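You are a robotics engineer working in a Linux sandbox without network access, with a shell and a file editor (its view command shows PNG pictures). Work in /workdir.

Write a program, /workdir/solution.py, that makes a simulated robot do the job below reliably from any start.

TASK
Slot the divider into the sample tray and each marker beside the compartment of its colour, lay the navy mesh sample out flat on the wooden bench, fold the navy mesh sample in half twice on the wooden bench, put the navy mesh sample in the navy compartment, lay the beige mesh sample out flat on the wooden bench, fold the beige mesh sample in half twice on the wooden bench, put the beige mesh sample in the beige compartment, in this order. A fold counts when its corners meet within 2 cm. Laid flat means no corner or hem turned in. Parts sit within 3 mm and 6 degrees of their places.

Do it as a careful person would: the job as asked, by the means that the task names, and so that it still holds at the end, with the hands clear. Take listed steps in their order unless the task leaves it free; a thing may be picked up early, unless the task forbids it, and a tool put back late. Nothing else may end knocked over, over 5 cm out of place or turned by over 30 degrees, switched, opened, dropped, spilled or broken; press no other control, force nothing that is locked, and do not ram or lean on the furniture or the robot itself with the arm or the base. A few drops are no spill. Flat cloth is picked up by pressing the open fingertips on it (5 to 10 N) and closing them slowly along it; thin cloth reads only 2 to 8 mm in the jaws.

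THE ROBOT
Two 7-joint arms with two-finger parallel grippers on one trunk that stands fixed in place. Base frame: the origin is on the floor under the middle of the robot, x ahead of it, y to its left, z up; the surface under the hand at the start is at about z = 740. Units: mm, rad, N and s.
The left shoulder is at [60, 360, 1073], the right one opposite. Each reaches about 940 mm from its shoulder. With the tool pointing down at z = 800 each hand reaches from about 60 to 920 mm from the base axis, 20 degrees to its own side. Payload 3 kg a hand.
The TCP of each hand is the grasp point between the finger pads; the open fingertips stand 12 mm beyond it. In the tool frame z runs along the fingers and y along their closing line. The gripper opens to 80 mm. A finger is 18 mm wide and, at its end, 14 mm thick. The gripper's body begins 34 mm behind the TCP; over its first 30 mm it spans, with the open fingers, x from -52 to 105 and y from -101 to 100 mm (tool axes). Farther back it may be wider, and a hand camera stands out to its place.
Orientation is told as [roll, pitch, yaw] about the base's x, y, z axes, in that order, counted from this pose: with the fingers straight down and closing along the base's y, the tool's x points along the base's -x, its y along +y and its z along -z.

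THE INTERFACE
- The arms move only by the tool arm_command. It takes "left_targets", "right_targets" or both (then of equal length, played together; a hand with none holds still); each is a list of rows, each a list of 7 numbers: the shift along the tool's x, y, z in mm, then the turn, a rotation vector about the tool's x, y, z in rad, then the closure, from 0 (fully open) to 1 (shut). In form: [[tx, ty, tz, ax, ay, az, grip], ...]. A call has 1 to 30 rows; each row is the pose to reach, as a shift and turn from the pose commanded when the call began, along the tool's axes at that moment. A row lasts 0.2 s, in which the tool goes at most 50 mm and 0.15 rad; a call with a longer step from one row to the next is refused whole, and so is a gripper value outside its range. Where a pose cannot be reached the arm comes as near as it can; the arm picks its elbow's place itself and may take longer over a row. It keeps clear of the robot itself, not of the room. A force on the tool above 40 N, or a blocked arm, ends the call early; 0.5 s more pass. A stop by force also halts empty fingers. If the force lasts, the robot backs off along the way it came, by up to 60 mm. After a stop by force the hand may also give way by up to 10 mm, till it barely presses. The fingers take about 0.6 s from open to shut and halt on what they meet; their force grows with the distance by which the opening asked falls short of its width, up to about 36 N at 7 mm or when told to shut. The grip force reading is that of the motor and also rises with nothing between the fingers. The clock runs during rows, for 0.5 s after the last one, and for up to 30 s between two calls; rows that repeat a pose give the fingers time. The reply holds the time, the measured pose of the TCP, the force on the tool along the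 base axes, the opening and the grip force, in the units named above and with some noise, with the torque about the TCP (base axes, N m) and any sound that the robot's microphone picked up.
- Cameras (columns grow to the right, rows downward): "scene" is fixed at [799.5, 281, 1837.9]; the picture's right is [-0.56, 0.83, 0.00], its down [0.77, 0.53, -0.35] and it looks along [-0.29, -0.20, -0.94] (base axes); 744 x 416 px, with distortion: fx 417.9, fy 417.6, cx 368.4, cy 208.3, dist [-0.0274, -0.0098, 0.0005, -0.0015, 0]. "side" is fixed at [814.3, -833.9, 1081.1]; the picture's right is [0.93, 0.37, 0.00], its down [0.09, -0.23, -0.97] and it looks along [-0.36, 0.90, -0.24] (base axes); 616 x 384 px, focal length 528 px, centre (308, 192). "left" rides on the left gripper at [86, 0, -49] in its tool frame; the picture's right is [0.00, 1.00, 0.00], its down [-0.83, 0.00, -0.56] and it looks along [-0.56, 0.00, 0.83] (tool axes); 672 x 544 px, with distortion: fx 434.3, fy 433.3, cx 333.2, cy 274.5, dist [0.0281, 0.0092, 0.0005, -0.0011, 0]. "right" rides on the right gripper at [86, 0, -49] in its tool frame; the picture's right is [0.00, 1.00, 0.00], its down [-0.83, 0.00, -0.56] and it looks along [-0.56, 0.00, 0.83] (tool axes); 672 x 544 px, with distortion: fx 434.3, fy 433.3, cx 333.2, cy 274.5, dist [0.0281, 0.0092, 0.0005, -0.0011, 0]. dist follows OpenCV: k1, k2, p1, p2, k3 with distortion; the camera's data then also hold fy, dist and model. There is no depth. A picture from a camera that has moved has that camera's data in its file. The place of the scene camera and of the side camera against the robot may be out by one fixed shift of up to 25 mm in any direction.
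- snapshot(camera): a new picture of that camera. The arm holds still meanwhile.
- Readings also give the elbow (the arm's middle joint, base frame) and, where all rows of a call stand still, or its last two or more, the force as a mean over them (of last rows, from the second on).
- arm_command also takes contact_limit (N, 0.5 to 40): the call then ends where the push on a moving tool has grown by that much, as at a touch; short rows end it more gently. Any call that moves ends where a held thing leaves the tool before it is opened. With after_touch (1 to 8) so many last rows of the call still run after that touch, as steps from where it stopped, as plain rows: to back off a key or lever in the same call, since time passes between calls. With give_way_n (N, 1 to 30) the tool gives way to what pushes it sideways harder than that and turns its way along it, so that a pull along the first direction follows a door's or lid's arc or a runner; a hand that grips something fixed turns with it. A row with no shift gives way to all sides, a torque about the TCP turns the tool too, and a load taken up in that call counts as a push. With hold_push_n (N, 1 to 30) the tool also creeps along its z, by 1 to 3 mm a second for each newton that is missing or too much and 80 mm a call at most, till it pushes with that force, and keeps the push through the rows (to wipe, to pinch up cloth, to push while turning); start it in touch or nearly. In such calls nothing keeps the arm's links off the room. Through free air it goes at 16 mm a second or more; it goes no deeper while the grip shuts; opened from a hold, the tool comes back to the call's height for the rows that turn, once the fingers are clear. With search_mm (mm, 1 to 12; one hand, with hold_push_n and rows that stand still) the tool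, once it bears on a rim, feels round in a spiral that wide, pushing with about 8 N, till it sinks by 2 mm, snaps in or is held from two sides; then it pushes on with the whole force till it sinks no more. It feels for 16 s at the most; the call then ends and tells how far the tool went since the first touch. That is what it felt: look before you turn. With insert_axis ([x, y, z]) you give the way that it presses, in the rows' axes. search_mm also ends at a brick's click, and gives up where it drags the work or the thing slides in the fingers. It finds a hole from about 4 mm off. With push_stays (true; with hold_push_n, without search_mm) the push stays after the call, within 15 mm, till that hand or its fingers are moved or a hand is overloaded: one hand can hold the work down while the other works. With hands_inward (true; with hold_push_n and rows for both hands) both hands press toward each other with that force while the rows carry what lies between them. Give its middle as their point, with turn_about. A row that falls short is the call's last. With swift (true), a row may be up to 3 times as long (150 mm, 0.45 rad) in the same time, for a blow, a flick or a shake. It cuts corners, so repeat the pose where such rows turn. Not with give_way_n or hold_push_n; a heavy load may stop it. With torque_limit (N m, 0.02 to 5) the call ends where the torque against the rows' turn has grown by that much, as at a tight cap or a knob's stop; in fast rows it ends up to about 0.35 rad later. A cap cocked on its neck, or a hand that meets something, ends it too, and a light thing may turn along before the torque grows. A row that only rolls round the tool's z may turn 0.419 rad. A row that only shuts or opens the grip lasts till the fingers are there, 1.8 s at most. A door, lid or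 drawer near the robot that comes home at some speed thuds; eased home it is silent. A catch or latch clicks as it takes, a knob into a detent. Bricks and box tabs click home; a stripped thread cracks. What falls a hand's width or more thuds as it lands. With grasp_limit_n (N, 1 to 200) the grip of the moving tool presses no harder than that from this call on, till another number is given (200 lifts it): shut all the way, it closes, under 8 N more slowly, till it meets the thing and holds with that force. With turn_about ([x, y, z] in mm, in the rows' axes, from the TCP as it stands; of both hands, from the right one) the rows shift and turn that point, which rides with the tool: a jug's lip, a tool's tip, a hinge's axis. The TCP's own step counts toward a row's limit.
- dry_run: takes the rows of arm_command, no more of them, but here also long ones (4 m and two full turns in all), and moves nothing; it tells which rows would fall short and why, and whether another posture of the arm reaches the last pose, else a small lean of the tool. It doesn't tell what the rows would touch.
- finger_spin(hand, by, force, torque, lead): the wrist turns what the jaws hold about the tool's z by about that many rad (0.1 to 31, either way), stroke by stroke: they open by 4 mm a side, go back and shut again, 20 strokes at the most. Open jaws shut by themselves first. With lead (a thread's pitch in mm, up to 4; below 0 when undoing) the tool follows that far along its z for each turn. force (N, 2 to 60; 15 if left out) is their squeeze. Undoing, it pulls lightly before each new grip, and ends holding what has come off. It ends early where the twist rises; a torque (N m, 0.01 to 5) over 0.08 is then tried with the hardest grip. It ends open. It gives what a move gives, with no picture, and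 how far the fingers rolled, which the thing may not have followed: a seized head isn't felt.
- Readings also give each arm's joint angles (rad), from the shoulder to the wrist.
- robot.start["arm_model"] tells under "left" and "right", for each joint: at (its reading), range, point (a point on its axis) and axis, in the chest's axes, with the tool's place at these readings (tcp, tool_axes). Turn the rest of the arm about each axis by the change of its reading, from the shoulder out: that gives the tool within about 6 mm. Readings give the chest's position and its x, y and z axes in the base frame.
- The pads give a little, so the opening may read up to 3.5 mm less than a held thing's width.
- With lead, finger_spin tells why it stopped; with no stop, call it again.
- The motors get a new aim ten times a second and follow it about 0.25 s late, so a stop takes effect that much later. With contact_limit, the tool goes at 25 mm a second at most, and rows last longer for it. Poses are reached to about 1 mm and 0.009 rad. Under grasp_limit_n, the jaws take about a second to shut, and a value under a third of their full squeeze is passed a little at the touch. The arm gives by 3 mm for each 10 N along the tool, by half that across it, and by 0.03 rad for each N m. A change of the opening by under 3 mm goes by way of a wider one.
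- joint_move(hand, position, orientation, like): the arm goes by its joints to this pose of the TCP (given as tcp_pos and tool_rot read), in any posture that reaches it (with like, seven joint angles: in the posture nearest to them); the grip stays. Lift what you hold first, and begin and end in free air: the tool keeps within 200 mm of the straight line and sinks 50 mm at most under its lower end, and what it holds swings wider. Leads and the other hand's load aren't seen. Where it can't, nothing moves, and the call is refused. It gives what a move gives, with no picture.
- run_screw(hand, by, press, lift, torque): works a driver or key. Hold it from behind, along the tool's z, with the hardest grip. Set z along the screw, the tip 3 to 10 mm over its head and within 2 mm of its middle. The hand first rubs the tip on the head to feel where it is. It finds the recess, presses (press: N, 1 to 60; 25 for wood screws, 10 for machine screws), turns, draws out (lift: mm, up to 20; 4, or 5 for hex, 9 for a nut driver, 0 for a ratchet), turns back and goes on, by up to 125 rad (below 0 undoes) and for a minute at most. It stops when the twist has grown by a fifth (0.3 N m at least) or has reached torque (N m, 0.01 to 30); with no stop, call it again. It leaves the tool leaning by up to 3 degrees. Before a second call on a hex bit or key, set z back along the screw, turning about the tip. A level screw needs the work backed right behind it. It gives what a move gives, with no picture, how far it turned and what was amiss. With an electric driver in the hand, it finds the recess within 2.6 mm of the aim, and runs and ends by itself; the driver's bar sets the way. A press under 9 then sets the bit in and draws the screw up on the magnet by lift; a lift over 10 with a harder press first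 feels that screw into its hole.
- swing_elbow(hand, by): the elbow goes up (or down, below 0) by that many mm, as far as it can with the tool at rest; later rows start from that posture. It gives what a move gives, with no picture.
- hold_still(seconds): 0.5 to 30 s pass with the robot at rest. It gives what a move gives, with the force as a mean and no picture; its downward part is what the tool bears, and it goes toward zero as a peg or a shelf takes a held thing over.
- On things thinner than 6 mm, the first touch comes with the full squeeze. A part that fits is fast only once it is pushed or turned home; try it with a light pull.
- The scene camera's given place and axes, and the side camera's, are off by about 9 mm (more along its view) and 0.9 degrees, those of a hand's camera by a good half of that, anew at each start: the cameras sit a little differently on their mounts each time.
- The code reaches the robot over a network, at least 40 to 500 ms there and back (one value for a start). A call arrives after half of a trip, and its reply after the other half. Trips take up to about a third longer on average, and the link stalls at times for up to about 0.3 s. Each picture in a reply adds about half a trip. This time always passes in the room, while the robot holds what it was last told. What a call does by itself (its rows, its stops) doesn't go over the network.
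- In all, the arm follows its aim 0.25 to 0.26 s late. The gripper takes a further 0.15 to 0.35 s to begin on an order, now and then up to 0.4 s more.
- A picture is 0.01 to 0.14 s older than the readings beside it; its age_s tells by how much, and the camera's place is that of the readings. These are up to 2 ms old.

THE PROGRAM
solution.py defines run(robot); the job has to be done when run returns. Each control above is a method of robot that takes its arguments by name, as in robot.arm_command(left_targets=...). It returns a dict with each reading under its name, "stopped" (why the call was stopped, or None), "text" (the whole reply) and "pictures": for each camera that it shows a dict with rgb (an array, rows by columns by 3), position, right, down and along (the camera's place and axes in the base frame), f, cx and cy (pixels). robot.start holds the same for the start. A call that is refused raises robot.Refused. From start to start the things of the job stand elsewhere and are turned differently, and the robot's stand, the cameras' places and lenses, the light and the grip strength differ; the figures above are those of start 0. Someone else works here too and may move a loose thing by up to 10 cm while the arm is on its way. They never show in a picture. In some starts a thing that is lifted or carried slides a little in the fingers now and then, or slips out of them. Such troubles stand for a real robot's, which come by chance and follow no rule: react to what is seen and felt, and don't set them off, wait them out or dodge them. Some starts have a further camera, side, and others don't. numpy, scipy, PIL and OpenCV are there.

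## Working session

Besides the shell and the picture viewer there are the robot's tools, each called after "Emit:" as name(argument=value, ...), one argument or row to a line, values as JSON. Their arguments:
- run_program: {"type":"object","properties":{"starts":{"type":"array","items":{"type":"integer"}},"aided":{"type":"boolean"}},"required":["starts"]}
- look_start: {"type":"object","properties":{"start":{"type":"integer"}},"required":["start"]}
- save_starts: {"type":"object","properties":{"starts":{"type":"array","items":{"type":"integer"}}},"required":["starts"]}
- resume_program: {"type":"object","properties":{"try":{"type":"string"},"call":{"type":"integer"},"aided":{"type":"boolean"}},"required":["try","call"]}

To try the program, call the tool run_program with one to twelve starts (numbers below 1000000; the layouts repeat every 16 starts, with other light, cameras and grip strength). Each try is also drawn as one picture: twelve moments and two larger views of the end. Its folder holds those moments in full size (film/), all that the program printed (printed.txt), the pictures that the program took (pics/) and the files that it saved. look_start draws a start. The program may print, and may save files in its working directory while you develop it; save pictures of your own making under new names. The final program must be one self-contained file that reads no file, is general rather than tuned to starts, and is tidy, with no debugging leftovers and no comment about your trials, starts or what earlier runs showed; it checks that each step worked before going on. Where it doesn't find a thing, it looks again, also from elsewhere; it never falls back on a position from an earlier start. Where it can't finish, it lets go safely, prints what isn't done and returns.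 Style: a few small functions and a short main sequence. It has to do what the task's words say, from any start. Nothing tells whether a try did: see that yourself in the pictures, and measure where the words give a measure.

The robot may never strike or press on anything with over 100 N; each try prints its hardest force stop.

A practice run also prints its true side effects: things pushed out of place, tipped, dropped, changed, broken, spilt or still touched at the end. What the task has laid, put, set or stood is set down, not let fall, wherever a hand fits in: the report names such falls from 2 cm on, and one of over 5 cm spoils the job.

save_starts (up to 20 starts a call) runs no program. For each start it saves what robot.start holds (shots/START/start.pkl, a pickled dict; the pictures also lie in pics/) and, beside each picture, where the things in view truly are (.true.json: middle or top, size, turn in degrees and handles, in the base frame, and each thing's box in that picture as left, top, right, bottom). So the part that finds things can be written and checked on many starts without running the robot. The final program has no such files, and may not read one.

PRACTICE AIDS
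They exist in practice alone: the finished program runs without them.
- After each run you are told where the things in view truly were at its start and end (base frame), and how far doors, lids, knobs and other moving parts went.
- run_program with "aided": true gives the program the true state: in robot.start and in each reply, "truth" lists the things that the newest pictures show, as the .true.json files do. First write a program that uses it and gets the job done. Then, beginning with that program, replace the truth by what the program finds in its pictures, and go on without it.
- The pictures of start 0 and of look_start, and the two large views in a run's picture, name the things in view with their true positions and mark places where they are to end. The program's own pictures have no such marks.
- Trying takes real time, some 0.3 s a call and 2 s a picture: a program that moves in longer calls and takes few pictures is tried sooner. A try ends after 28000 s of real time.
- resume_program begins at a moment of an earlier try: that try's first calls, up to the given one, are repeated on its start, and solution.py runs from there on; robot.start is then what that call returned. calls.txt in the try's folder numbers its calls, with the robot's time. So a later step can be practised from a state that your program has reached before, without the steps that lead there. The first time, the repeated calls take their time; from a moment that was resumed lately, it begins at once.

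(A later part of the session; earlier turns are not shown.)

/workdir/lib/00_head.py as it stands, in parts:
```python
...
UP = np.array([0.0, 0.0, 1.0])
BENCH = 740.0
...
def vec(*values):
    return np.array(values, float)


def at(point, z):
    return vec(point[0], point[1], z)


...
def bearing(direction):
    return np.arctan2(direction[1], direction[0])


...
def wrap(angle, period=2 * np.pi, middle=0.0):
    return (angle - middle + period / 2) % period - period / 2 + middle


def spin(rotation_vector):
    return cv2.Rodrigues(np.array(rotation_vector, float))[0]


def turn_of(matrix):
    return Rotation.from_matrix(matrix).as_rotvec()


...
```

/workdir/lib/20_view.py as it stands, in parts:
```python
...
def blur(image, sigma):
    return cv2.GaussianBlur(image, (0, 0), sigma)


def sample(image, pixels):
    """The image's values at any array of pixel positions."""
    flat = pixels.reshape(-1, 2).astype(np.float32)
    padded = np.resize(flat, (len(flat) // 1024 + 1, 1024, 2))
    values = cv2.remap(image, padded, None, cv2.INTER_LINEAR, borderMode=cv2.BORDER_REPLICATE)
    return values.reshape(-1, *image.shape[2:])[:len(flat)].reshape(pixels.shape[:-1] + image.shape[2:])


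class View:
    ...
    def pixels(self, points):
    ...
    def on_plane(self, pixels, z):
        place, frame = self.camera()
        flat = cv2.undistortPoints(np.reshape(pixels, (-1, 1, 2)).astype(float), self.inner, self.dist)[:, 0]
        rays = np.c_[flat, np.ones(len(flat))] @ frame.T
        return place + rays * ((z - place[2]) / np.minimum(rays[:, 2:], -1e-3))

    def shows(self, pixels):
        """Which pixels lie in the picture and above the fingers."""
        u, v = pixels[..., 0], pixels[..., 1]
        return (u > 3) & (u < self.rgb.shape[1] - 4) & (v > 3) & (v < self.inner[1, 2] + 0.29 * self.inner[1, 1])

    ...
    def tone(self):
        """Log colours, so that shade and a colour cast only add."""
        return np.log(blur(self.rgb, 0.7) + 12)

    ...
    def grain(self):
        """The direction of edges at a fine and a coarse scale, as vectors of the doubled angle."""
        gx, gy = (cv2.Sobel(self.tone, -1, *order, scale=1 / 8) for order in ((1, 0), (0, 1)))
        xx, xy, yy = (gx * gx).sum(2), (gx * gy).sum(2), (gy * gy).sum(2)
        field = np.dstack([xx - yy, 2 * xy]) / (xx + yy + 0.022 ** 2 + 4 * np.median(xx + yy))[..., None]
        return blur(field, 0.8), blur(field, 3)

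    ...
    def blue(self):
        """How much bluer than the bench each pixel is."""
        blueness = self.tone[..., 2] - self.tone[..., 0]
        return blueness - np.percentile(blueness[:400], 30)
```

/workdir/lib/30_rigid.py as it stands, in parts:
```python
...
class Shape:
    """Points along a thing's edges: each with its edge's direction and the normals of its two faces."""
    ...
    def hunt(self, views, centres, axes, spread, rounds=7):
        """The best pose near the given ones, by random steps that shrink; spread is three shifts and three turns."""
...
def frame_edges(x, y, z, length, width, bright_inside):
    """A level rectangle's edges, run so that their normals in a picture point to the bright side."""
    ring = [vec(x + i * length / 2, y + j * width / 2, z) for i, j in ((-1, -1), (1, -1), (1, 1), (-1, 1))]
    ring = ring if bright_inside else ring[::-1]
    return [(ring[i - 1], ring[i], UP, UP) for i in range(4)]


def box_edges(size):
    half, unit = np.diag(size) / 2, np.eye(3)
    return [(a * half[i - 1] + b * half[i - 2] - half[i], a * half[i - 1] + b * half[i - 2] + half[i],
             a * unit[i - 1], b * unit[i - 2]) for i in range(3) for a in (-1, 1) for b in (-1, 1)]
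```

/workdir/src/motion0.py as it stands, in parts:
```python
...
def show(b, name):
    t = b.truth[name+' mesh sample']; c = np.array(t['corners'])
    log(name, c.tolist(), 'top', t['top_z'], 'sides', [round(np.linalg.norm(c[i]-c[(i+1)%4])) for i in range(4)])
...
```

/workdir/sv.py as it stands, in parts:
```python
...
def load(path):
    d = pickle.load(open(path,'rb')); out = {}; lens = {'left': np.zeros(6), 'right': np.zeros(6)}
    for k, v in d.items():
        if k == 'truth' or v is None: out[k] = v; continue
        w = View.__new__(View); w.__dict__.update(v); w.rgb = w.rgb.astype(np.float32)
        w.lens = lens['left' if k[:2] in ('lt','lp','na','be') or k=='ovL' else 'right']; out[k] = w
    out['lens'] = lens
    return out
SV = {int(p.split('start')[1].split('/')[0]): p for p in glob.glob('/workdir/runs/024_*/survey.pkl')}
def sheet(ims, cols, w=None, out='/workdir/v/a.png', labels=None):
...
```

View /workdir/start0/pics/000_scene.png

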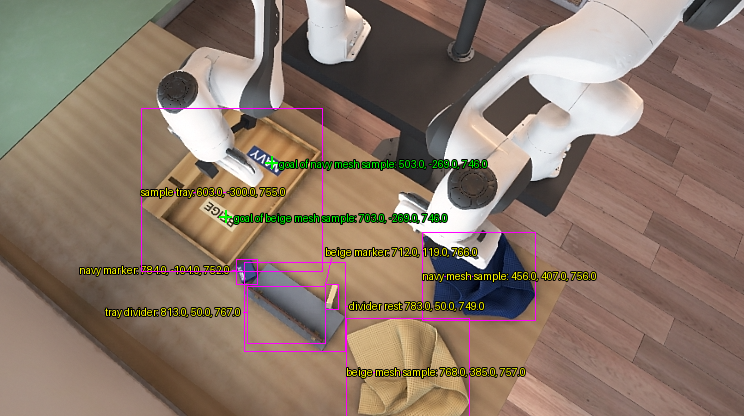

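```bash
cd /workdir && cat > t0.py <<'E'
exec(open('/workdir/sv.py').read())
ims=[];L=[]
for s in (0,6,15):
    d=load(SV[s])
    for k in ('ovR','p1','p2','n1'):
        if d[k] is not None: ims.append(d[k].rgb); L.append(f'{s} {k}')
sheet(ims,4,480,labels=L)
d=load(SV[0])
for k,v in d['truth'].items(): print(k,v)
E
python3 t0.py
```

```text
tray divider {'name': 'tray divider', 'centre': [813.0, 50.0, 767.0], 'size': [231.0, 8.0, 36.0], 'yaw': -90.0, 'tilt': 0, 'foot_top_z': [749.0, 785.0]}
navy marker {'name': 'navy marker', 'centre': [784.0, -104.0, 752.0], 'size': [50.0, 14.0, 42.0], 'yaw': -119.0, 'tilt': 94, 'foot_top_z': [740.0, 763.0]}
beige marker {'name': 'beige marker', 'centre': [712.0, 119.0, 766.0], 'size': [50.0, 14.0, 42.0], 'yaw': -161.0, 'tilt': 13, 'foot_top_z': [740.0, 792.0]}
navy mesh sample {'name': 'navy mesh sample', 'centre': [456.0, 407.0, 756.0], 'corners': [[313.0, 394.0, 754.0], [442.0, 225.0, 742.0], [584.0, 343.0, 755.0], [432.0, 551.0, 743.0]], 'top_z': 805.0}
wooden bench {'name': 'wooden bench', 'top': [723.0, -160.0, 740.0], 'size': [1530.0, 810.0], 'yaw': -90.0}
navy compartment {'name': 'navy compartment', 'top': [503.0, -269.0, 746.0], 'size': [228.0, 188.0], 'yaw': -90.0}
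beige mesh sample {'name': 'beige mesh sample', 'centre': [768.0, 385.0, 757.0], 'corners': [[628.0, 363.0, 745.0], [769.0, 202.0, 742.0], [897.0, 328.0, 752.0], [747.0, 532.0, 759.0]], 'top_z': 804.0}
beige compartment {'name': 'beige compartment', 'top': [703.0, -269.0, 746.0], 'size': [228.0, 188.0], 'yaw': -90.0}
sample tray {'name': 'sample tray', 'centre': [603.0, -300.0, 755.0], 'size': [310.0, 410.0, 30.0], 'yaw': -90.0, 'tilt': 0, 'foot_top_z': [740.0, 770.0]}
divider rest {'name': 'divider rest', 'centre': [783.0, 50.0, 749.0], 'size': [250.0, 100.0, 19.0], 'yaw': -90.0, 'tilt': 0, 'foot_top_z': [740.0, 759.0]}
```

View /workdir/v/a.png

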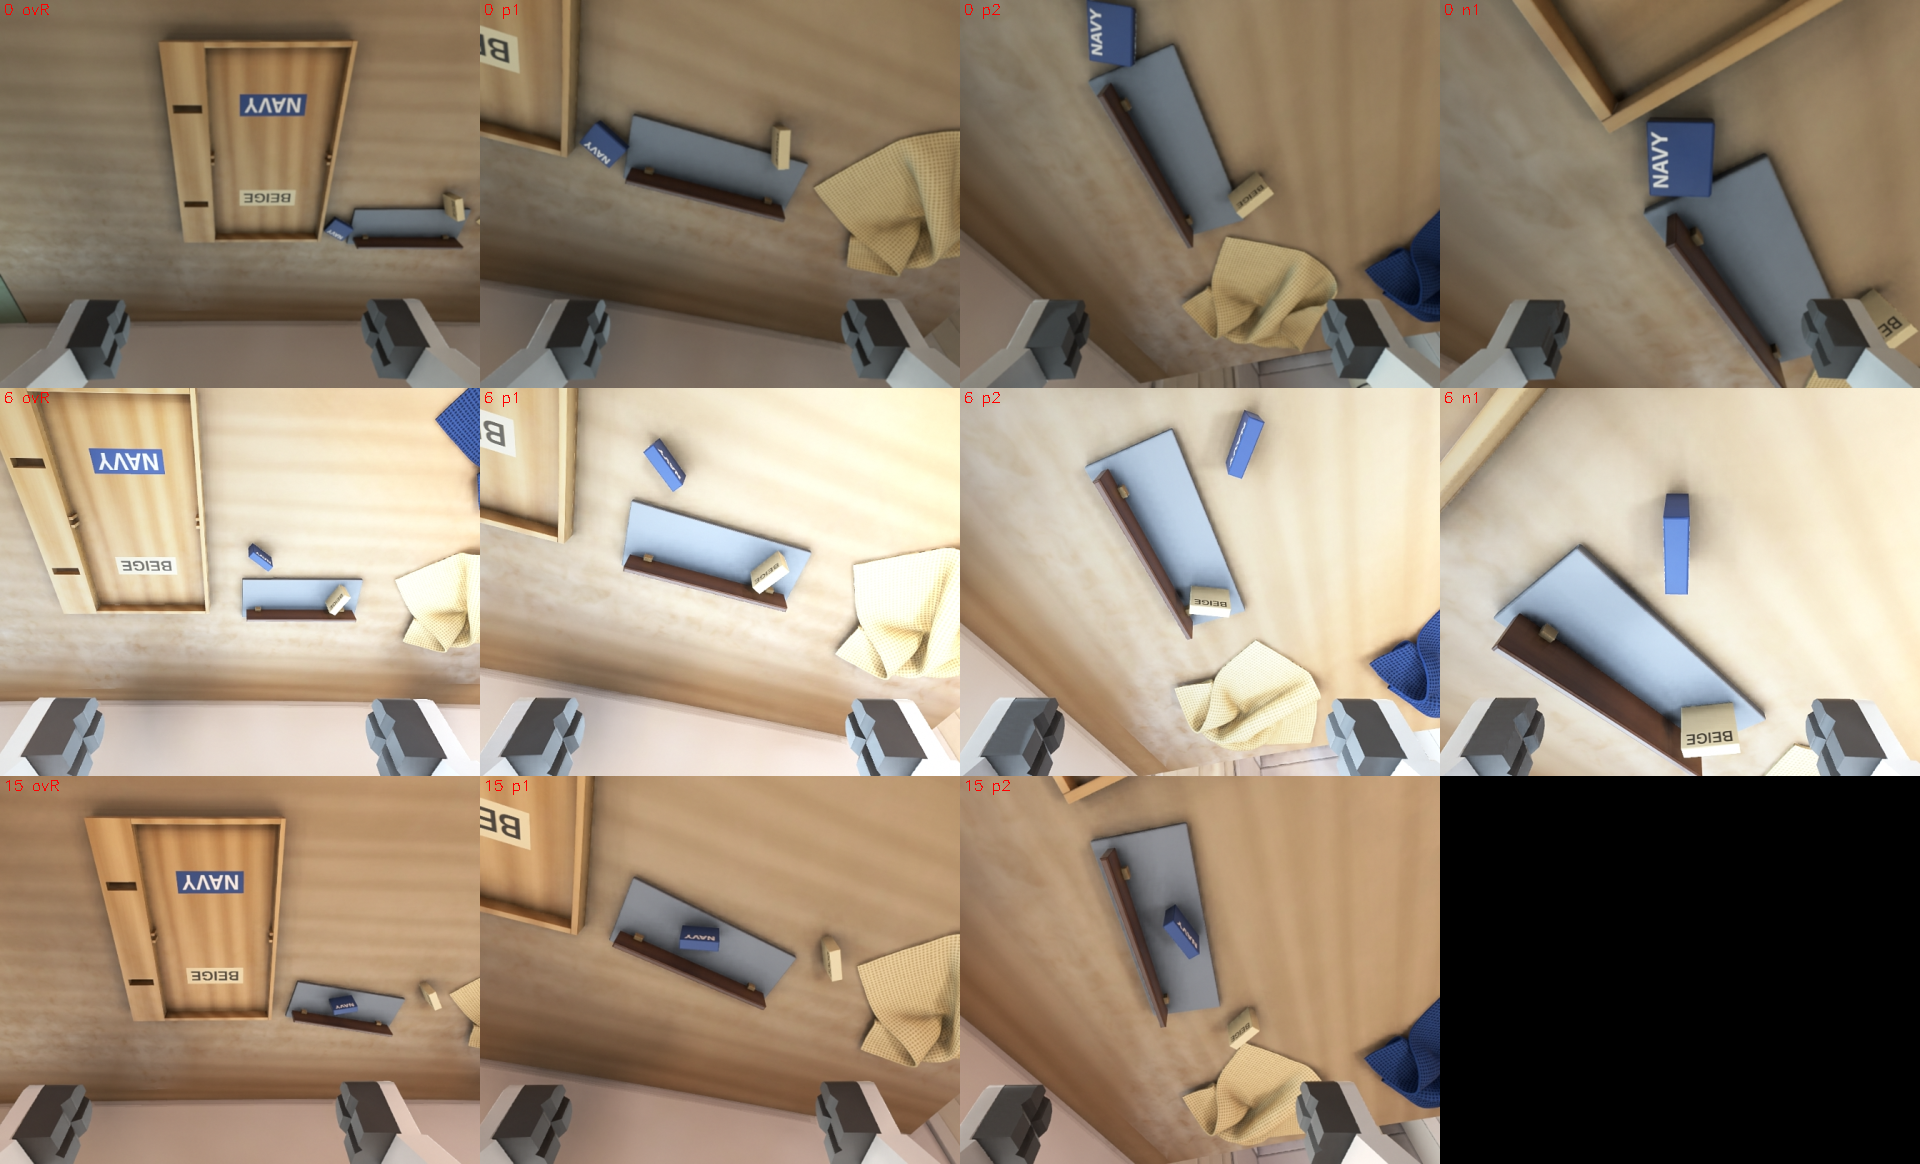

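```bash
cd /workdir && cat > t0.py <<'E'
import json,glob
for s in range(16):
    T={}
    for f in glob.glob(f'shots/{s}/**/*.true.json',recursive=True):
        j=json.load(open(f)); 
        for t in (j if isinstance(j,list) else j.get('things',[])): T[t['name']]=t
    g=lambda n:(T[n]['centre'],T[n].get('yaw'),T[n].get('tilt')) if n in T else None
    print(s,T['sample tray']['centre'][:2],'D',g('tray divider'),'N',g('navy marker'),'B',g('beige marker'),'R',g('divider rest')[:2], 'cl',T['navy mesh sample']['centre'][:2],T.get('beige mesh sample',{}).get('centre',[0,0])[:2])
E
python3 t0.py | sed 's/\.0//g'
```

```text
0 [603, -300] D ([813, 50, 767], -90, 0) N ([784, -104, 752], -119, 94) B ([712, 119, 766], -161, 13) R ([783, 50, 749], -90) cl [456, 407] [768, 385]Traceback (most recent call last):
  File "/workdir/t0.py", line 8, in <module>
    print(s,T['sample tray']['centre'][:2],'D',g('tray divider'),'N',g('navy marker'),'B',g('beige marker'),'R',g('divider rest')[:2], 'cl',T['navy mesh sample']['centre'][:2],T.get('beige mesh sample',{}).get('centre',[0,0])[:2])
                                                                                                                ~~~~~~~~~~~~~~~~~^^^^
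TypeError: 'NoneType' object is not subscriptable
```

```bash
cd /workdir && sed -i "s/g('divider rest')\[:2\]/(g('divider rest') or [0])[:2]/" t0.py && python3 t0.py | sed 's/\.0//g'
```

```text
0 [603, -300] D ([813, 50, 767], -90, 0) N ([784, -104, 752], -119, 94) B ([712, 119, 766], -161, 13) R ([783, 50, 749], -90) cl [456, 407] [768, 385]
1 [603, -450] D ([813, -100, 767], -90, 0) N ([663, -133, 761], 16, 0) B ([677, 32, 761], -131, 0) R [0] cl [456, 257] [781, 281]
2 [553, -350] D ([770, 3, 767], -87, 0) N ([647, -62, 761], 11, 0) B ([587, 71, 761], -93, 0) R ([740, 1, 749], -87) cl [406, 357] [731, 338]
3 [553, -500] D ([763, -150, 767], -90, 0) N ([633, -270, 761], 85, 0) B ([690, -14, 767], -85, 18) R ([733, -150, 749], -90) cl [406, 206] [732, 214]
4 [603, -350] D ([813, 0, 767], -90, 0) N ([742, -107, 770], -40, 0) B ([674, 43, 761], 44, 0) R ([783, 0, 749], -90) cl [456, 357] [779, 360]
5 [553, -350] D ([758, -1, 767], -94, 0) N ([673, -82, 770], -8, 0) B ([709, 122, 770], -82, 0) R ([728, 1, 749], -94) cl [406, 356] [724, 351]
6 [553, -550] D ([763, -200, 767], -90, 0) N ([624, -290, 761], 51, 0) B ([718, -128, 770], 152, 0) R ([733, -200, 749], -90) cl [406, 157] [755, 159]
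7 [603, -400] D ([813, -50, 767], -90, 0) N ([665, -65, 761], -81, 0) B ([718, 60, 767], 13, 15) R ([783, -50, 749], -90) cl [456, 307] [761, 333]
8 [603, -400] D ([812, -66, 767], -91, 0) N ([698, -178, 761], 83, 0) B ([640, -13, 761], 62, 0) R ([782, -66, 749], -91) cl [456, 306] [776, 333]
9 [603, -400] D ([820, -66, 767], -92, 0) N ([777, -88, 770], -153, 0) B ([731, -18, 768], -178, 19) R ([790, -65, 749], -92) cl [456, 307] [757, 314]
10 [553, -350] D ([767, -9, 767], -92, 0) N ([713, -119, 770], 28, 0) B ([620, 33, 761], 4, 0) R ([737, -8, 749], -92) cl [406, 357] [712, 360]
11 [603, -400] D ([813, -50, 767], -90, 0) N ([714, -122, 766], 176, 14) B ([673, -19, 761], -153, 0) R ([783, -50, 749], -90) cl [456, 307] [777, 330]
12 [653, -350] D ([865, -23, 767], -94, 0) N ([814, -89, 770], 162, 0) B ([769, 72, 765], 142, 13) R ([835, -21, 749], -94) cl [506, 357] [851, 387]
13 [603, -400] D ([820, -67, 767], -91, 0) N ([730, -165, 768], 20, 22) B ([656, 20, 761], 140, 0) R ([790, -66, 749], -91) cl [456, 306] [774, 330]
14 [603, -400] D ([813, -50, 767], -90, 0) N ([682, -184, 761], 118, 0) B ([674, -34, 761], -106, 0) R ([783, -50, 749], -90) cl [456, 307] [766, 289]
15 [603, -400] D ([821, -83, 767], -101, 0) N ([765, -91, 770], 102, 0) B ([747, 95, 761], -148, 0) R ([792, -77, 749], -101) cl [456, 307] [791, 328]
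```

```bash
cd /workdir && cat > lib/35_tray.py <<'E'
# ---------------------------------------------------------------- the tray

SLOT = {"navy": vec(-100, -120, 6), "beige": vec(100, -120, 6), "divider": vec(0, 31, 6)}
COMPARTMENT = {"navy": vec(-100, 31, 6), "beige": vec(100, 31, 6)}
TRAY_HEIGHT = 30.0
TRAY_RIM = (frame_edges(0, 0, TRAY_HEIGHT, 410, 310, True) + frame_edges(0, 31, TRAY_HEIGHT, 394, 232, False))
TRAY = Shape(TRAY_RIM + [edge for colour in COMPARTMENT for edge in
                         frame_edges(*COMPARTMENT[colour], 40, 120, colour == "beige")
                         + frame_edges(*SLOT[colour][:2], TRAY_HEIGHT, 14.6, 50.6, False)], 6)


def yawed(angles):
    return Rotation.from_rotvec(np.multiply.outer(angles, UP)).as_matrix()


def combine(centres, axes):
    """Every centre with every set of axes."""
    return np.repeat(centres, len(axes), 0), np.tile(axes, (len(centres), 1, 1))


def grid(centre, reach, step):
    steps = np.arange(-reach, reach + 0.1, step)
    return centre + np.stack(np.meshgrid(steps, steps, [0], indexing="ij"), -1).reshape(-1, 3)


def tray_in(view):
    """The tray's pose from one picture, going by its navy label, or None."""
    count, labels, stats, _ = cv2.connectedComponentsWithStats((view.blue > 0.6).astype(np.uint8))
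    found = []
    for label in np.flatnonzero(stats[1:, 4] > 200) + 1:
        spots = view.on_plane(np.argwhere(labels == label)[:, ::-1], BENCH + 6)[:, :2]
        middle, size, degrees = cv2.minAreaRect(spots.astype(np.float32))
        if 90 < max(size) < 150 and 25 < min(size) < 60:
            axes = yawed(np.radians(degrees) + (size[0] > size[1]) * np.pi / 2 + vec(0, np.pi))
            pose = TRAY.hunt([view], at(middle, BENCH + 6) - axes @ COMPARTMENT["navy"], axes, [6, 6, 5, .01, .01, .03])
            found.append((TRAY.score([view], *pose), pose))
    score, pose = max(found, key=lambda item: item[0], default=(0, None))
    log('tray_in', score)
    return pose if score > 0.2 else None
E
cat > t1.py <<'E'
exec(open('/workdir/sv.py').read())
log=print
import time
def calib(d):
    c=at(d['truth']['sample tray']['centre'],740)
    V=[d[k] for k in ('ovR','t1','t2','t3')]
    seeds=[TRAY.fit([v],*TRAY.hunt([v],c[None],np.eye(3)[None],[8,8,4,0.01,0.01,0.02]),range(6),signed=True) for v in V]
    c2,a2=TRAY.fit(V,c,np.eye(3),[0,1,2,5],[d['lens']['right']],True,seeds)
    V=[d['lt1']]
    seeds=[TRAY.fit([v],*TRAY.hunt([v],c2[None],a2[None],[8,8,4,0.01,0.01,0.02]),range(6),signed=True) for v in V]
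    TRAY.fit(V,c2,a2,[],[d['lens']['left']],True,seeds)
    return c2,a2
if __name__=='__main__':
  out={}
  for s in sorted(SV):
    d=load(SV[s]); t=time.time()
    p=tray_in(d['ovR']); print(s,(p[0]-at(d['truth']['sample tray']['centre'],740)).round(1),np.degrees(turn_of(p[1])).round(1),time.time()-t)
    out[s]=(calib(d),d['lens'])
  pickle.dump(out,open('calib.pkl','wb'))
E
python3 t1.py; cat >> sv.py <<'E'
def loadc(s):
    d=load(SV[s]); tray,lens=pickle.load(open('/workdir/calib.pkl','rb'))[s]
    for h in lens: d['lens'][h][:]=lens[h]
    d['tray']=tray
    return d
E
```

```text
tray_in 0.8964140244547494
0 [-0.   0.8 -7.4] [-0.4  0.6  0. ] 0.40212106704711914
tray_in 0.7740148836461859
3 [ 1.9 -3.6 -0.2] [-1.7 -0.3 -0.7] 0.33795833587646484
tray_in 0.8616556748094341
6 [-4.3  2.7 -0.6] [ 0.3 -0.   0.3] 0.3407902717590332
tray_in 0.896521954933791
9 [ 6.4 -5.3 -7. ] [-1.   0.1  0.5] 0.339832067489624
tray_in 0.7988554294274871
12 [-3.5  6.5 -7.6] [-1.   0.4 -0.2] 0.3338444232940674
tray_in 0.9030278277102739
15 [  0.2 -11.7  -1.9] [-0.7  0.5 -0. ] 0.336883544921875
tray_in 0.8851807521969716
18 [0.2 2.4 0.4] [ 0.1  0.1 -0.2] 0.33717894554138184
tray_in 0.8993409490291276
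23 [ 7.1  3.7 -9. ] [ 0.3 -0.5  1. ] 0.34189748764038086
tray_in 0.8931217369252509
27 [2.6 1.9 3.5] [-0.4  0.   0.7] 0.3367345333099365
tray_in 0.8787621871962725
29 [ 3.5 -8.5 -3.7] [-0.3 -0.2 -0.4] 0.3376917839050293
```

```bash
cd /workdir && cat > t2.py <<'E'
exec(open('/workdir/sv.py').read())
ims=[];L=[]
for s in (0,3,6,12,15,29):
    d=loadc(s); r=at(d['truth']['divider rest']['centre'],768)-[50,0,0]
    G=grid(r,240,3); n=161
    V=[d[k] for k in ('ovR','p1','p2') if d[k] is not None]
    def cue(f):
        out=[]
        for v in V:
            px=v.pixels(G); c=sample(f(v),px); out.append(np.where(v.shows(px),c,np.nan))
        out=np.array(out); ok=np.isfinite(out).sum(0)>=2
        return np.where(ok,np.nan_to_num(out,nan=9).min(0),0).reshape(n,n)
    e=cue(lambda v: blur(np.linalg.norm(v.grain[0],axis=2),9))
    b=cue(lambda v: blur(v.blue,4))
    k=cue(lambda v: np.median(v.tone[:400,:,1])-blur(v.tone[...,1],3))
    ims+=[sample(d['p1'].rgb,d['p1'].pixels(G)).reshape(n,n,3),e*600,b*180,k*200]; L+=[s,'e','b','k']
sheet(ims,8,240,labels=L)
E
python3 t2.py
```

```text
(no output)
```

View /workdir/v/a.png

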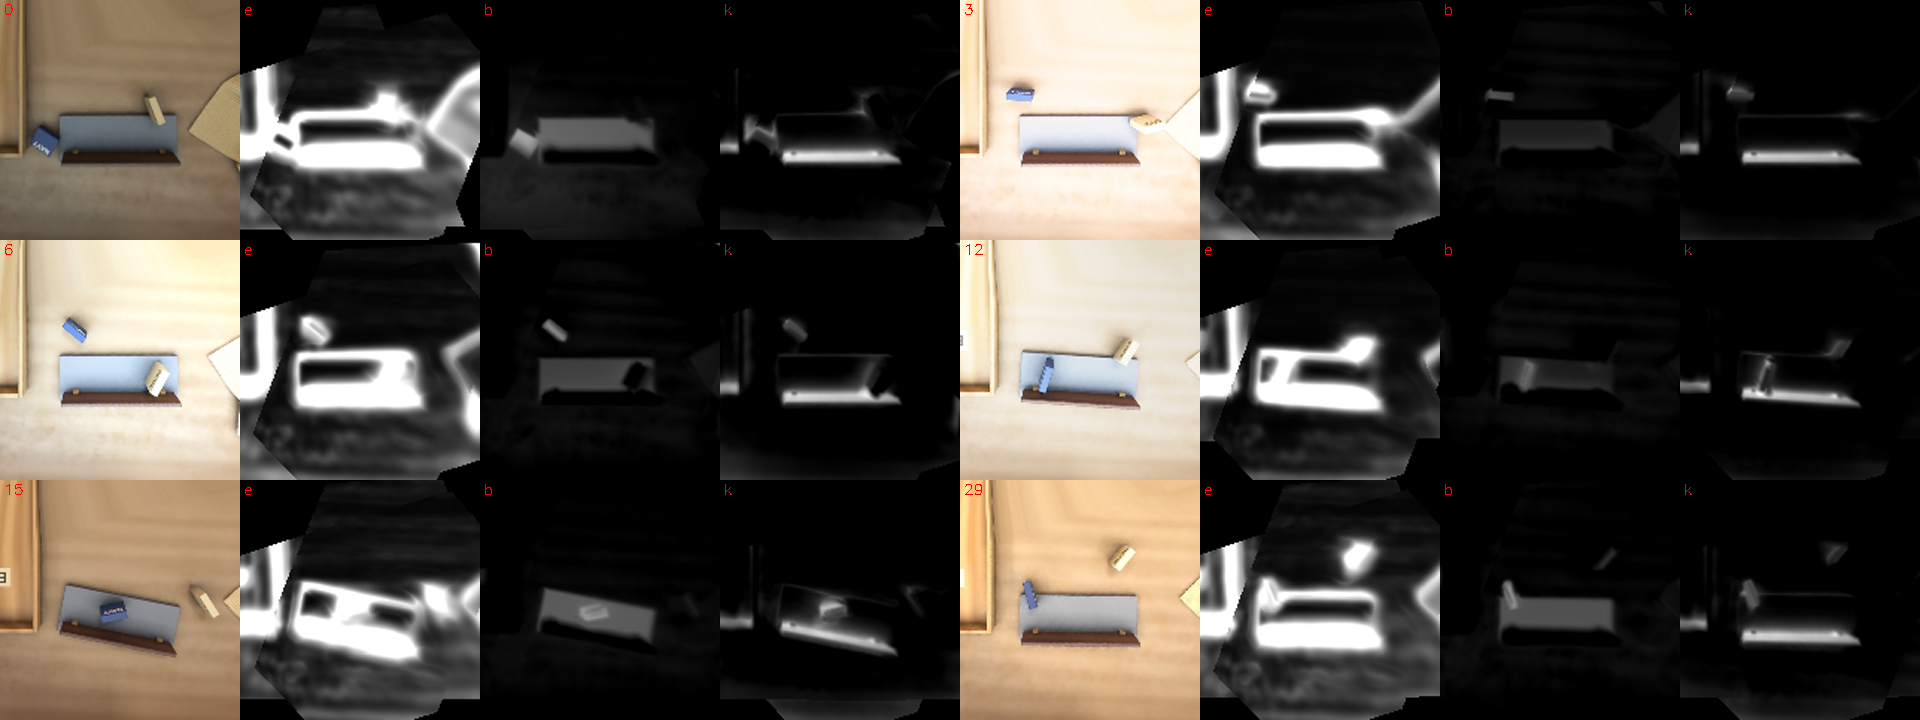

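```bash
cd /workdir && cat > lib/36_parts.py <<'E'
# ---------------------------------------------------------------- the divider and the markers

SIZE = {"divider": vec(231, 8, 36), "navy": vec(50, 14, 42), "beige": vec(50, 14, 42)}
STANCES = (np.eye(3), spin([np.pi / 2, 0, 0]), spin([0, np.pi / 2, 0]))


def face_colour(views, name, centre, axes):
    """Blueness and brightness, against the bench, of the faces that a box at this pose would show."""
    blues, lights = [], []
    lattice = np.stack(np.meshgrid(*[[-1, -0.6, -0.2, 0.2, 0.6, 1]] * 3), -1).reshape(-1, 3)
    lattice = lattice[(abs(lattice) == 1).sum(1) == 1]
    points, normals = centre + (lattice * SIZE[name] / 2) @ axes.T, np.fix(lattice) @ axes.T
    for view in views:
        pixels, sight = view.pixels(points), view.place - points
        pixels = pixels[view.shows(pixels) & ((sight * normals).sum(1) > 0.3 * np.linalg.norm(sight, axis=1))]
        blues += list(sample(view.blue, pixels))
        lights += list(sample(view.light, pixels))
    return (np.median(blues), np.median(lights)) if blues else (np.nan, np.nan)


def has_colour(views, name, centre, axes):
    blue, light = face_colour(views, name, centre, axes)
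    return {"navy": blue > 0.45, "beige": blue < 0.35 and light > -0.5, "divider": blue < 0.45 and light < -0.5}[name]


def search_part(views, name, spot, reach):
    """The pose of a part that rests within reach of a spot, or None."""
    size = SIZE[name]
    rough, fine = Shape(box_edges(size), size[0] / 4), Shape(box_edges(size), 5)
    spots = grid(at(spot, BENCH + 20), reach, 6)
    busy = 0
    for view in views:
        pixels = view.pixels(spots)
        cue = -blur(view.light, 3) / 4 if name == "divider" else blur(np.linalg.norm(view.grain[0], axis=2), 9)
        busy = busy + view.shows(pixels) * (sample(cue, pixels) > 0.12)
    spots = spots[busy >= min(2, len(views))]
    if not len(spots):
        return None
    turns = yawed(np.arange(0, np.pi, 12 / size[0]))
    found = []
    for stance in STANCES[:2 if name == "divider" else 3]:
        centres, axes = combine(spots - [0, 0, 15 - abs(stance[2]) @ size / 2], turns @ stance)
        scores = np.concatenate([rough.score(views, centres[i:i + 4000], axes[i:i + 4000], 1)
                                 for i in range(0, len(centres), 4000)])
        for _ in range(2 if name == "divider" else 5):
            near = np.linalg.norm(centres - centres[scores.argmax()], axis=1) < 0.5 * size[0]
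            best = np.argsort(-np.where(near, scores, -9))[:24]
            scores[near] = -9
            pose = fine.hunt(views, centres[best], axes[best], [5, 5, 6, *[8 / size[0]] * 3], 9)
            found.append((fine.score(views, *pose) * has_colour(views, name, *pose), pose))
    log(name, sorted([round(float(f[0]), 2) for f in found])[::-1][:6])
    score, pose = max(found, key=lambda item: item[0])
    return fine.fit(views, *pose, range(6)) if score > 0.25 else None
E
python3 - <<'E'
s=open('/workdir/lib/20_view.py').read()
s=s.replace('''        return blueness - np.percentile(blueness[:400], 30)
''','''        return blueness - np.percentile(blueness[:400], 30)

    @cached_property
    def light(self):
        """How much brighter than the bench each pixel is."""
        return self.tone[..., 1] - np.percentile(self.tone[:400, :, 1], 60)
''')
open('/workdir/lib/20_view.py','w').write(s)
E
cat > t3.py <<'E'
exec(open('/workdir/sv.py').read())
import time
log=lambda *a: print(*a,end=' ')
NM={'divider':'tray divider','navy':'navy marker','beige':'beige marker'}
for s in sorted(SV)[int(sys.argv[1])::2]:
    d=loadc(s); r=at(d['truth']['divider rest']['centre'],768)-[50,0,0]
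    V=[d[k] for k in ('ovR','p1','p2') if d[k] is not None]
    for n in NM:
        t=time.time(); print(s,end=' '); p=search_part(V,n,r,240); T=d['truth'][NM[n]]
        if p is None: print('NONE'); continue
        print((p[0]-T['centre']).round(1),'yaw',round(np.degrees(wrap(bearing(p[1][:,0])-np.radians(T['yaw']),np.pi)),1),'tilt',round(np.degrees(np.arccos(abs(p[1][2,2])))),T['tilt'],np.round(face_colour(V,n,*p),2),round(time.time()-t,1))
E
export OMP_NUM_THREADS=1; python3 t3.py 0 > /tmp/a & python3 t3.py 1 > /tmp/b; wait; cat /tmp/a /tmp/b
```

```text
0 divider [0.82, 0.0, 0.0, 0.0] [-2.2  0.1 -4.3] yaw 0.3 tilt 15 0 [ 0.26 -0.63] 3.1
0 navy [0.73, 0.48, 0.0, 0.0, 0.0, 0.0] [ 0.2 -0.3 -1.8] yaw 0.1 tilt 86 94 [ 0.85 -0.58] 6.0
0 beige [0.71, 0.53, 0.52, 0.49, 0.45, 0.42] [-0.3  0.1 -1.3] yaw 0.1 tilt 12 13 [0.06 0.13] 6.0
6 divider [0.76, 0.58, 0.0, 0.0] [-2.5 -0.4 -0.3] yaw 0.2 tilt 7 0 [ 0.09 -0.59] 2.8
6 navy [0.76, 0.5, 0.0, 0.0, 0.0, 0.0] [-0.5 -0.6  1.9] yaw -0.0 tilt 0 0 [ 0.82 -0.37] 5.3
6 beige [0.72, 0.57, 0.57, 0.56, 0.53, 0.4] [-0.2  0.4  0.9] yaw -0.8 tilt 3 0 [ 0.11 -0.01] 5.2
12 divider [0.76, 0.59, 0.44, 0.0] [-0.5  0.8 -0.6] yaw 0.0 tilt 2 0 [-0.02 -0.57] 2.8
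12 navy [0.76, 0.52, 0.0, 0.0, 0.0, 0.0] [-0.9  0.  -0.3] yaw -0.4 tilt 1 0 [ 0.57 -0.63] 4.2
12 beige [0.53, 0.52, 0.5, 0.48, 0.44, 0.43] [  36.  -192.9  -21.2] yaw 32.8 tilt 80 13 [ 0.28 -0.13] 4.3
18 divider [0.8, 0.0, 0.0, 0.0] [-1.   0.4 -2.5] yaw 0.3 tilt 16 0 [ 0.12 -0.69] 3.0
18 navy [0.78, 0.57, 0.42, 0.0, 0.0, 0.0] [0.8 0.3 1.9] yaw 0.5 tilt 1 0 [ 0.91 -0.38] 5.7
18 beige [0.64, 0.51, 0.51, 0.5, 0.41, 0.37] [ 0.4 -0.2  0.2] yaw -0.2 tilt 1 0 [0.14 0.25] 5.6
27 divider [0.79, 0.0, 0.0, 0.0] [-0.1  0.3 -1.8] yaw 0.5 tilt 1 0 [ 0.03 -0.72] 2.8
27 navy [0.74, 0.57, 0.49, 0.43, 0.42, 0.0] [-0.  -0.1 -2.1] yaw 0.9 tilt 14 14 [ 0.96 -0.46] 5.5
27 beige [0.59, 0.53, 0.51, 0.5, 0.48, 0.44] [-0.9  0.7 -1.6] yaw 0.3 tilt 3 0 [0.18 0.35] 5.4
3 divider [0.74, 0.0, 0.0, 0.0] [ 2.5 -0.1 -1.7] yaw 0.2 tilt 2 0 [-0.09 -0.5 ] 3.0
3 navy [0.83, 0.0, 0.0, 0.0, 0.0, 0.0] [ 1.2 -0.5 -0.2] yaw -0.1 tilt 0 0 [ 0.54 -0.26] 4.6
3 beige [0.54, 0.5, 0.48, 0.47, 0.44, 0.42] [ -90.3 -337.8  -20.2] yaw 84.6 tilt 16 18 [ 0.06 -0.  ] 4.6
9 divider [0.79, 0.0, 0.0, 0.0] [ 2.  -0.3 -0.1] yaw -0.2 tilt 1 0 [ 0.12 -0.5 ] 3.1
9 navy [0.75, 0.64, 0.51, 0.43, 0.4, 0.0] [ 1.4 -0.7  0.6] yaw -0.3 tilt 0 0 [ 0.91 -0.65] 5.6
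9 beige [0.7, 0.56, 0.55, 0.54, 0.5, 0.48] [ 1.4  0.4 -0.7] yaw 0.7 tilt 18 19 [0.12 0.28] 5.4
15 divider [0.81, 0.62, 0.0, 0.0] [ 0.7  0.6 -2. ] yaw -0.2 tilt 2 0 [ 0.12 -0.66] 2.9
15 navy [0.79, 0.44, 0.41, 0.41, 0.37, 0.0] [ 0.2  0.5 -2.2] yaw -0.5 tilt 1 0 [ 0.94 -0.39] 5.4
15 beige [0.54, 0.52, 0.52, 0.52, 0.46, 0.39] [-111.2 -350.1    2.8] yaw -26.8 tilt 71 0 [-0.09 -0.11] 5.4
23 divider [0.85, 0.0, 0.0, 0.0] [-1.4  0.3 -3.8] yaw 0.1 tilt 15 0 [ 0.16 -0.69] 2.9
23 navy [0.8, 0.54, 0.5, 0.38, 0.0, 0.0] [ 1.3 -0.4 -1.5] yaw -0.8 tilt 1 0 [ 0.94 -0.45] 5.7
23 beige [0.71, 0.55, 0.53, 0.51, 0.49, 0.44] [ 1.   0.6 -2.3] yaw -0.0 tilt 15 15 [0.08 0.02] 5.7
29 divider [0.82, 0.0, 0.0, 0.0] [-0.   0.2 -1.4] yaw 0.3 tilt 2 0 [ 0.04 -0.63] 2.9
29 navy [0.41, 0.4, 0.35, 0.0, 0.0, 0.0] [ 38.3 -22.8  -8.1] yaw -37.0 tilt 64 22 [ 0.45 -0.12] 5.3
29 beige [0.62, 0.53, 0.51, 0.48, 0.47, 0.41] [-0.7 -1.1 -2. ] yaw 0.0 tilt 4 0 [0.17 0.04] 5.2
```

```bash
cd /workdir && python3 - <<'E'
s=open('/workdir/lib/36_parts.py').read()
s=s.replace('''def face_colour(''','''class Box(Shape):
    """A box's shape; it scores low on edges that run on beyond its corners."""

    def __init__(self, size, spacing):
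        edges = box_edges(size)
        super().__init__(edges, spacing)
        self.beyond = Shape([(end + way * 5, end + way * 17, *faces) for a, b, *faces in edges
                             for end, way in ((a, (a - b) / np.linalg.norm(a - b)), (b, (b - a) / np.linalg.norm(a - b)))
                             if np.linalg.norm(a - b) > 20], 12)

    def score(self, views, centre, axes, scale=0):
        return super().score(views, centre, axes, scale) - 0.6 * np.maximum(self.beyond.score(views, centre, axes, scale), 0)


def face_colour(''')
s=s.replace("Shape(box_edges(size), size[0] / 4), Shape(box_edges(size), 5)","Box(size, size[0] / 4), Box(size, size[0] / 10)")
s=s.replace('light < -0.5}','light < -0.3}')
open('/workdir/lib/36_parts.py','w').write(s)
E
export OMP_NUM_THREADS=1; python3 t3.py 0 > /tmp/a & python3 t3.py 1 > /tmp/b; wait; cat /tmp/a /tmp/b | grep -v div
```

```text
0 navy [0.73, 0.47, 0.37, 0.35, 0.0, 0.0] [ 0.2 -0.3 -1.8] yaw 0.1 tilt 86 94 [ 0.85 -0.58] 10.1
0 beige [0.71, 0.52, 0.39, 0.34, 0.29, 0.27] [-0.3  0.1 -1.3] yaw 0.1 tilt 12 13 [0.06 0.13] 9.9
6 navy [0.71, 0.49, 0.34, 0.0, 0.0, 0.0] [-0.5 -0.6  1.9] yaw -0.0 tilt 0 0 [ 0.82 -0.37] 8.8
6 beige [0.72, 0.4, 0.38, 0.36, 0.34, 0.32] [-0.2  0.4  0.9] yaw -0.8 tilt 3 0 [ 0.11 -0.01] 8.7
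12 navy [0.75, 0.52, 0.39, 0.33, 0.0, 0.0] [-0.9  0.  -0.3] yaw -0.4 tilt 1 0 [ 0.57 -0.63] 6.4
12 beige [0.52, 0.46, 0.45, 0.4, 0.35, 0.33] [  36.1 -193.3  -18.2] yaw 31.5 tilt 80 13 [ 0.3 -0.1] 6.5
18 navy [0.76, 0.59, 0.48, 0.42, 0.0, 0.0] [0.8 0.3 1.9] yaw 0.5 tilt 1 0 [ 0.91 -0.38] 9.2
18 beige [0.64, 0.51, 0.37, 0.36, 0.36, 0.34] [ 0.4 -0.2  0.2] yaw -0.2 tilt 1 0 [0.14 0.25] 9.2
27 navy [0.73, 0.57, 0.48, 0.42, 0.4, 0.0] [-0.  -0.1 -2.1] yaw 0.9 tilt 14 14 [ 0.96 -0.46] 8.9
27 beige [0.56, 0.46, 0.38, 0.36, 0.35, 0.32] [-0.9  0.7 -1.6] yaw 0.3 tilt 3 0 [0.18 0.35] 8.9
3 navy [0.74, 0.0, 0.0, 0.0, 0.0, 0.0] [ 1.2 -0.5 -0.2] yaw -0.1 tilt 0 0 [ 0.54 -0.26] 7.3
3 beige [0.44, 0.44, 0.42, 0.39, 0.36, 0.36] [ 0.6 -2.7  1.6] yaw 24.8 tilt 80 18 [0.13 0.01] 7.5
9 navy [0.75, 0.65, 0.5, 0.43, 0.4, 0.39] [ 1.4 -0.7  0.6] yaw -0.3 tilt 0 0 [ 0.91 -0.65] 9.0
9 beige [0.7, 0.5, 0.42, 0.33, 0.31, 0.0] [ 1.4  0.4 -0.7] yaw 0.7 tilt 18 19 [0.12 0.28] 8.9
15 navy [0.71, 0.49, 0.46, 0.44, 0.44, 0.39] [ 0.2  0.5 -2.2] yaw -0.5 tilt 1 0 [ 0.94 -0.39] 8.8
15 beige [0.59, 0.45, 0.35, 0.33, 0.28, 0.27] [ 0.7  2.  -3.5] yaw 0.7 tilt 1 0 [ 0.07 -0.07] 8.6
23 navy [0.72, 0.54, 0.5, 0.38, 0.36, 0.0] [ 1.3 -0.4 -1.5] yaw -0.8 tilt 1 0 [ 0.94 -0.45] 9.0
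23 beige [0.69, 0.51, 0.46, 0.39, 0.38, 0.38] [ 1.   0.6 -2.3] yaw -0.0 tilt 15 15 [0.08 0.02] 9.0
29 navy [0.73, 0.49, 0.39, 0.34, 0.34, 0.0] [-0.  -0.  -0.7] yaw 0.1 tilt 22 22 [ 0.88 -0.45] 8.4
29 beige [0.61, 0.39, 0.34, 0.33, 0.32, 0.31] [-0.8 -1.2 -1.8] yaw 0.2 tilt 4 0 [0.17 0.05] 8.6
```

```bash
cd /workdir && cat > t4.py <<'E'
exec(open('/workdir/sv.py').read())
ims=[];L=[]
for s in (3,12,15,27):
    d=loadc(s); c=vec(*d['truth']['beige marker']['centre'])
    for k in ('ovR','p1','p2','b1','b2','lp'):
        v=d[k]
        if v is None: ims.append(np.zeros((10,10,3))); L.append(''); continue
        u=v.pixels(c); r=int(434*55/np.linalg.norm(v.place-c))
        ims.append(cv2.getRectSubPix(v.rgb,(2*r,2*r),tuple(map(float,u)))); L.append(f'{s} {k}')
sheet(ims,6,260,labels=L)
E
python3 t4.py
```

```text
(no output)
```

View /workdir/v/a.png

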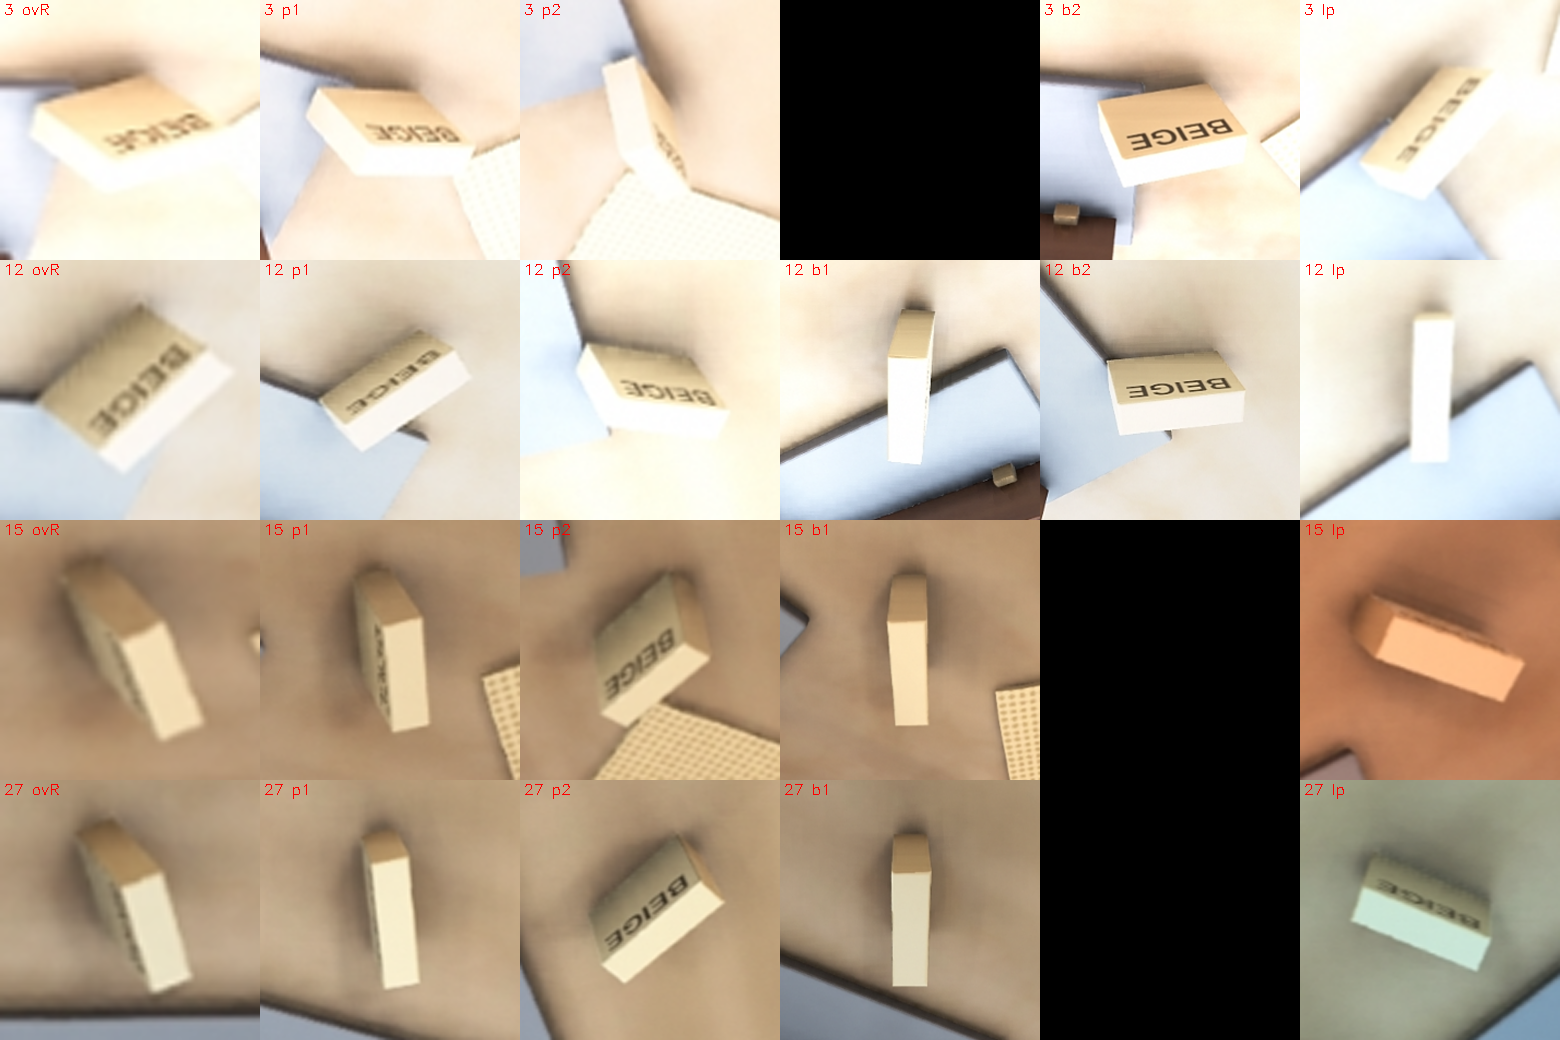

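```bash
cd /workdir && cat > t4.py <<'E'
exec(open('/workdir/sv.py').read())
ims=[];L=[]
B=Box(SIZE['navy'],5)
for s,n,k in ((12,'beige','b2'),(0,'navy','n1'),(3,'beige','b2'),(18,'navy','n2'),(18,'beige','b2')):
    d=loadc(s); T=d['truth'][n+' marker']; V=[d[q] for q in ('p1','p2',k) if d[q] is not None]
    c,a=search_part(V,n,vec(*T['centre']),12); v=V[-1]
    sg=np.sign((v.place-c)@a[:,1])
    X,Z=np.meshgrid(np.arange(-30,30,.2),np.arange(30,-30,-.2))
    P=c+np.stack([X,X*0+7*sg,Z],-1)@a.T
    im=sample(v.rgb,v.pixels(P))
    for g in range(0,300,25): im[g,::4]=0; im[::4,g]=0
    ims.append(im); print(s,c-T['centre'],a[2])
sheet(ims,5,300)
E
python3 t4.py
```

```text
12 [-0.2360092   1.38942934 -1.58497617] [-0.16391379 -0.15031716  0.97495488]
0 [ 0.24503526 -0.31256814 -2.02700031] [ 0.1387494   0.9878614  -0.06984596]
3 [ 0.93319025 -0.16387167 -0.49988823] [-0.30344887 -0.00293914  0.95284319]
18 [0.84034606 0.21668085 1.44150865] [0.00487336 0.01268589 0.99990766]
18 [ 0.5068605  -0.60110675  0.82826801] [0.00414735 0.01606906 0.99986228]
```

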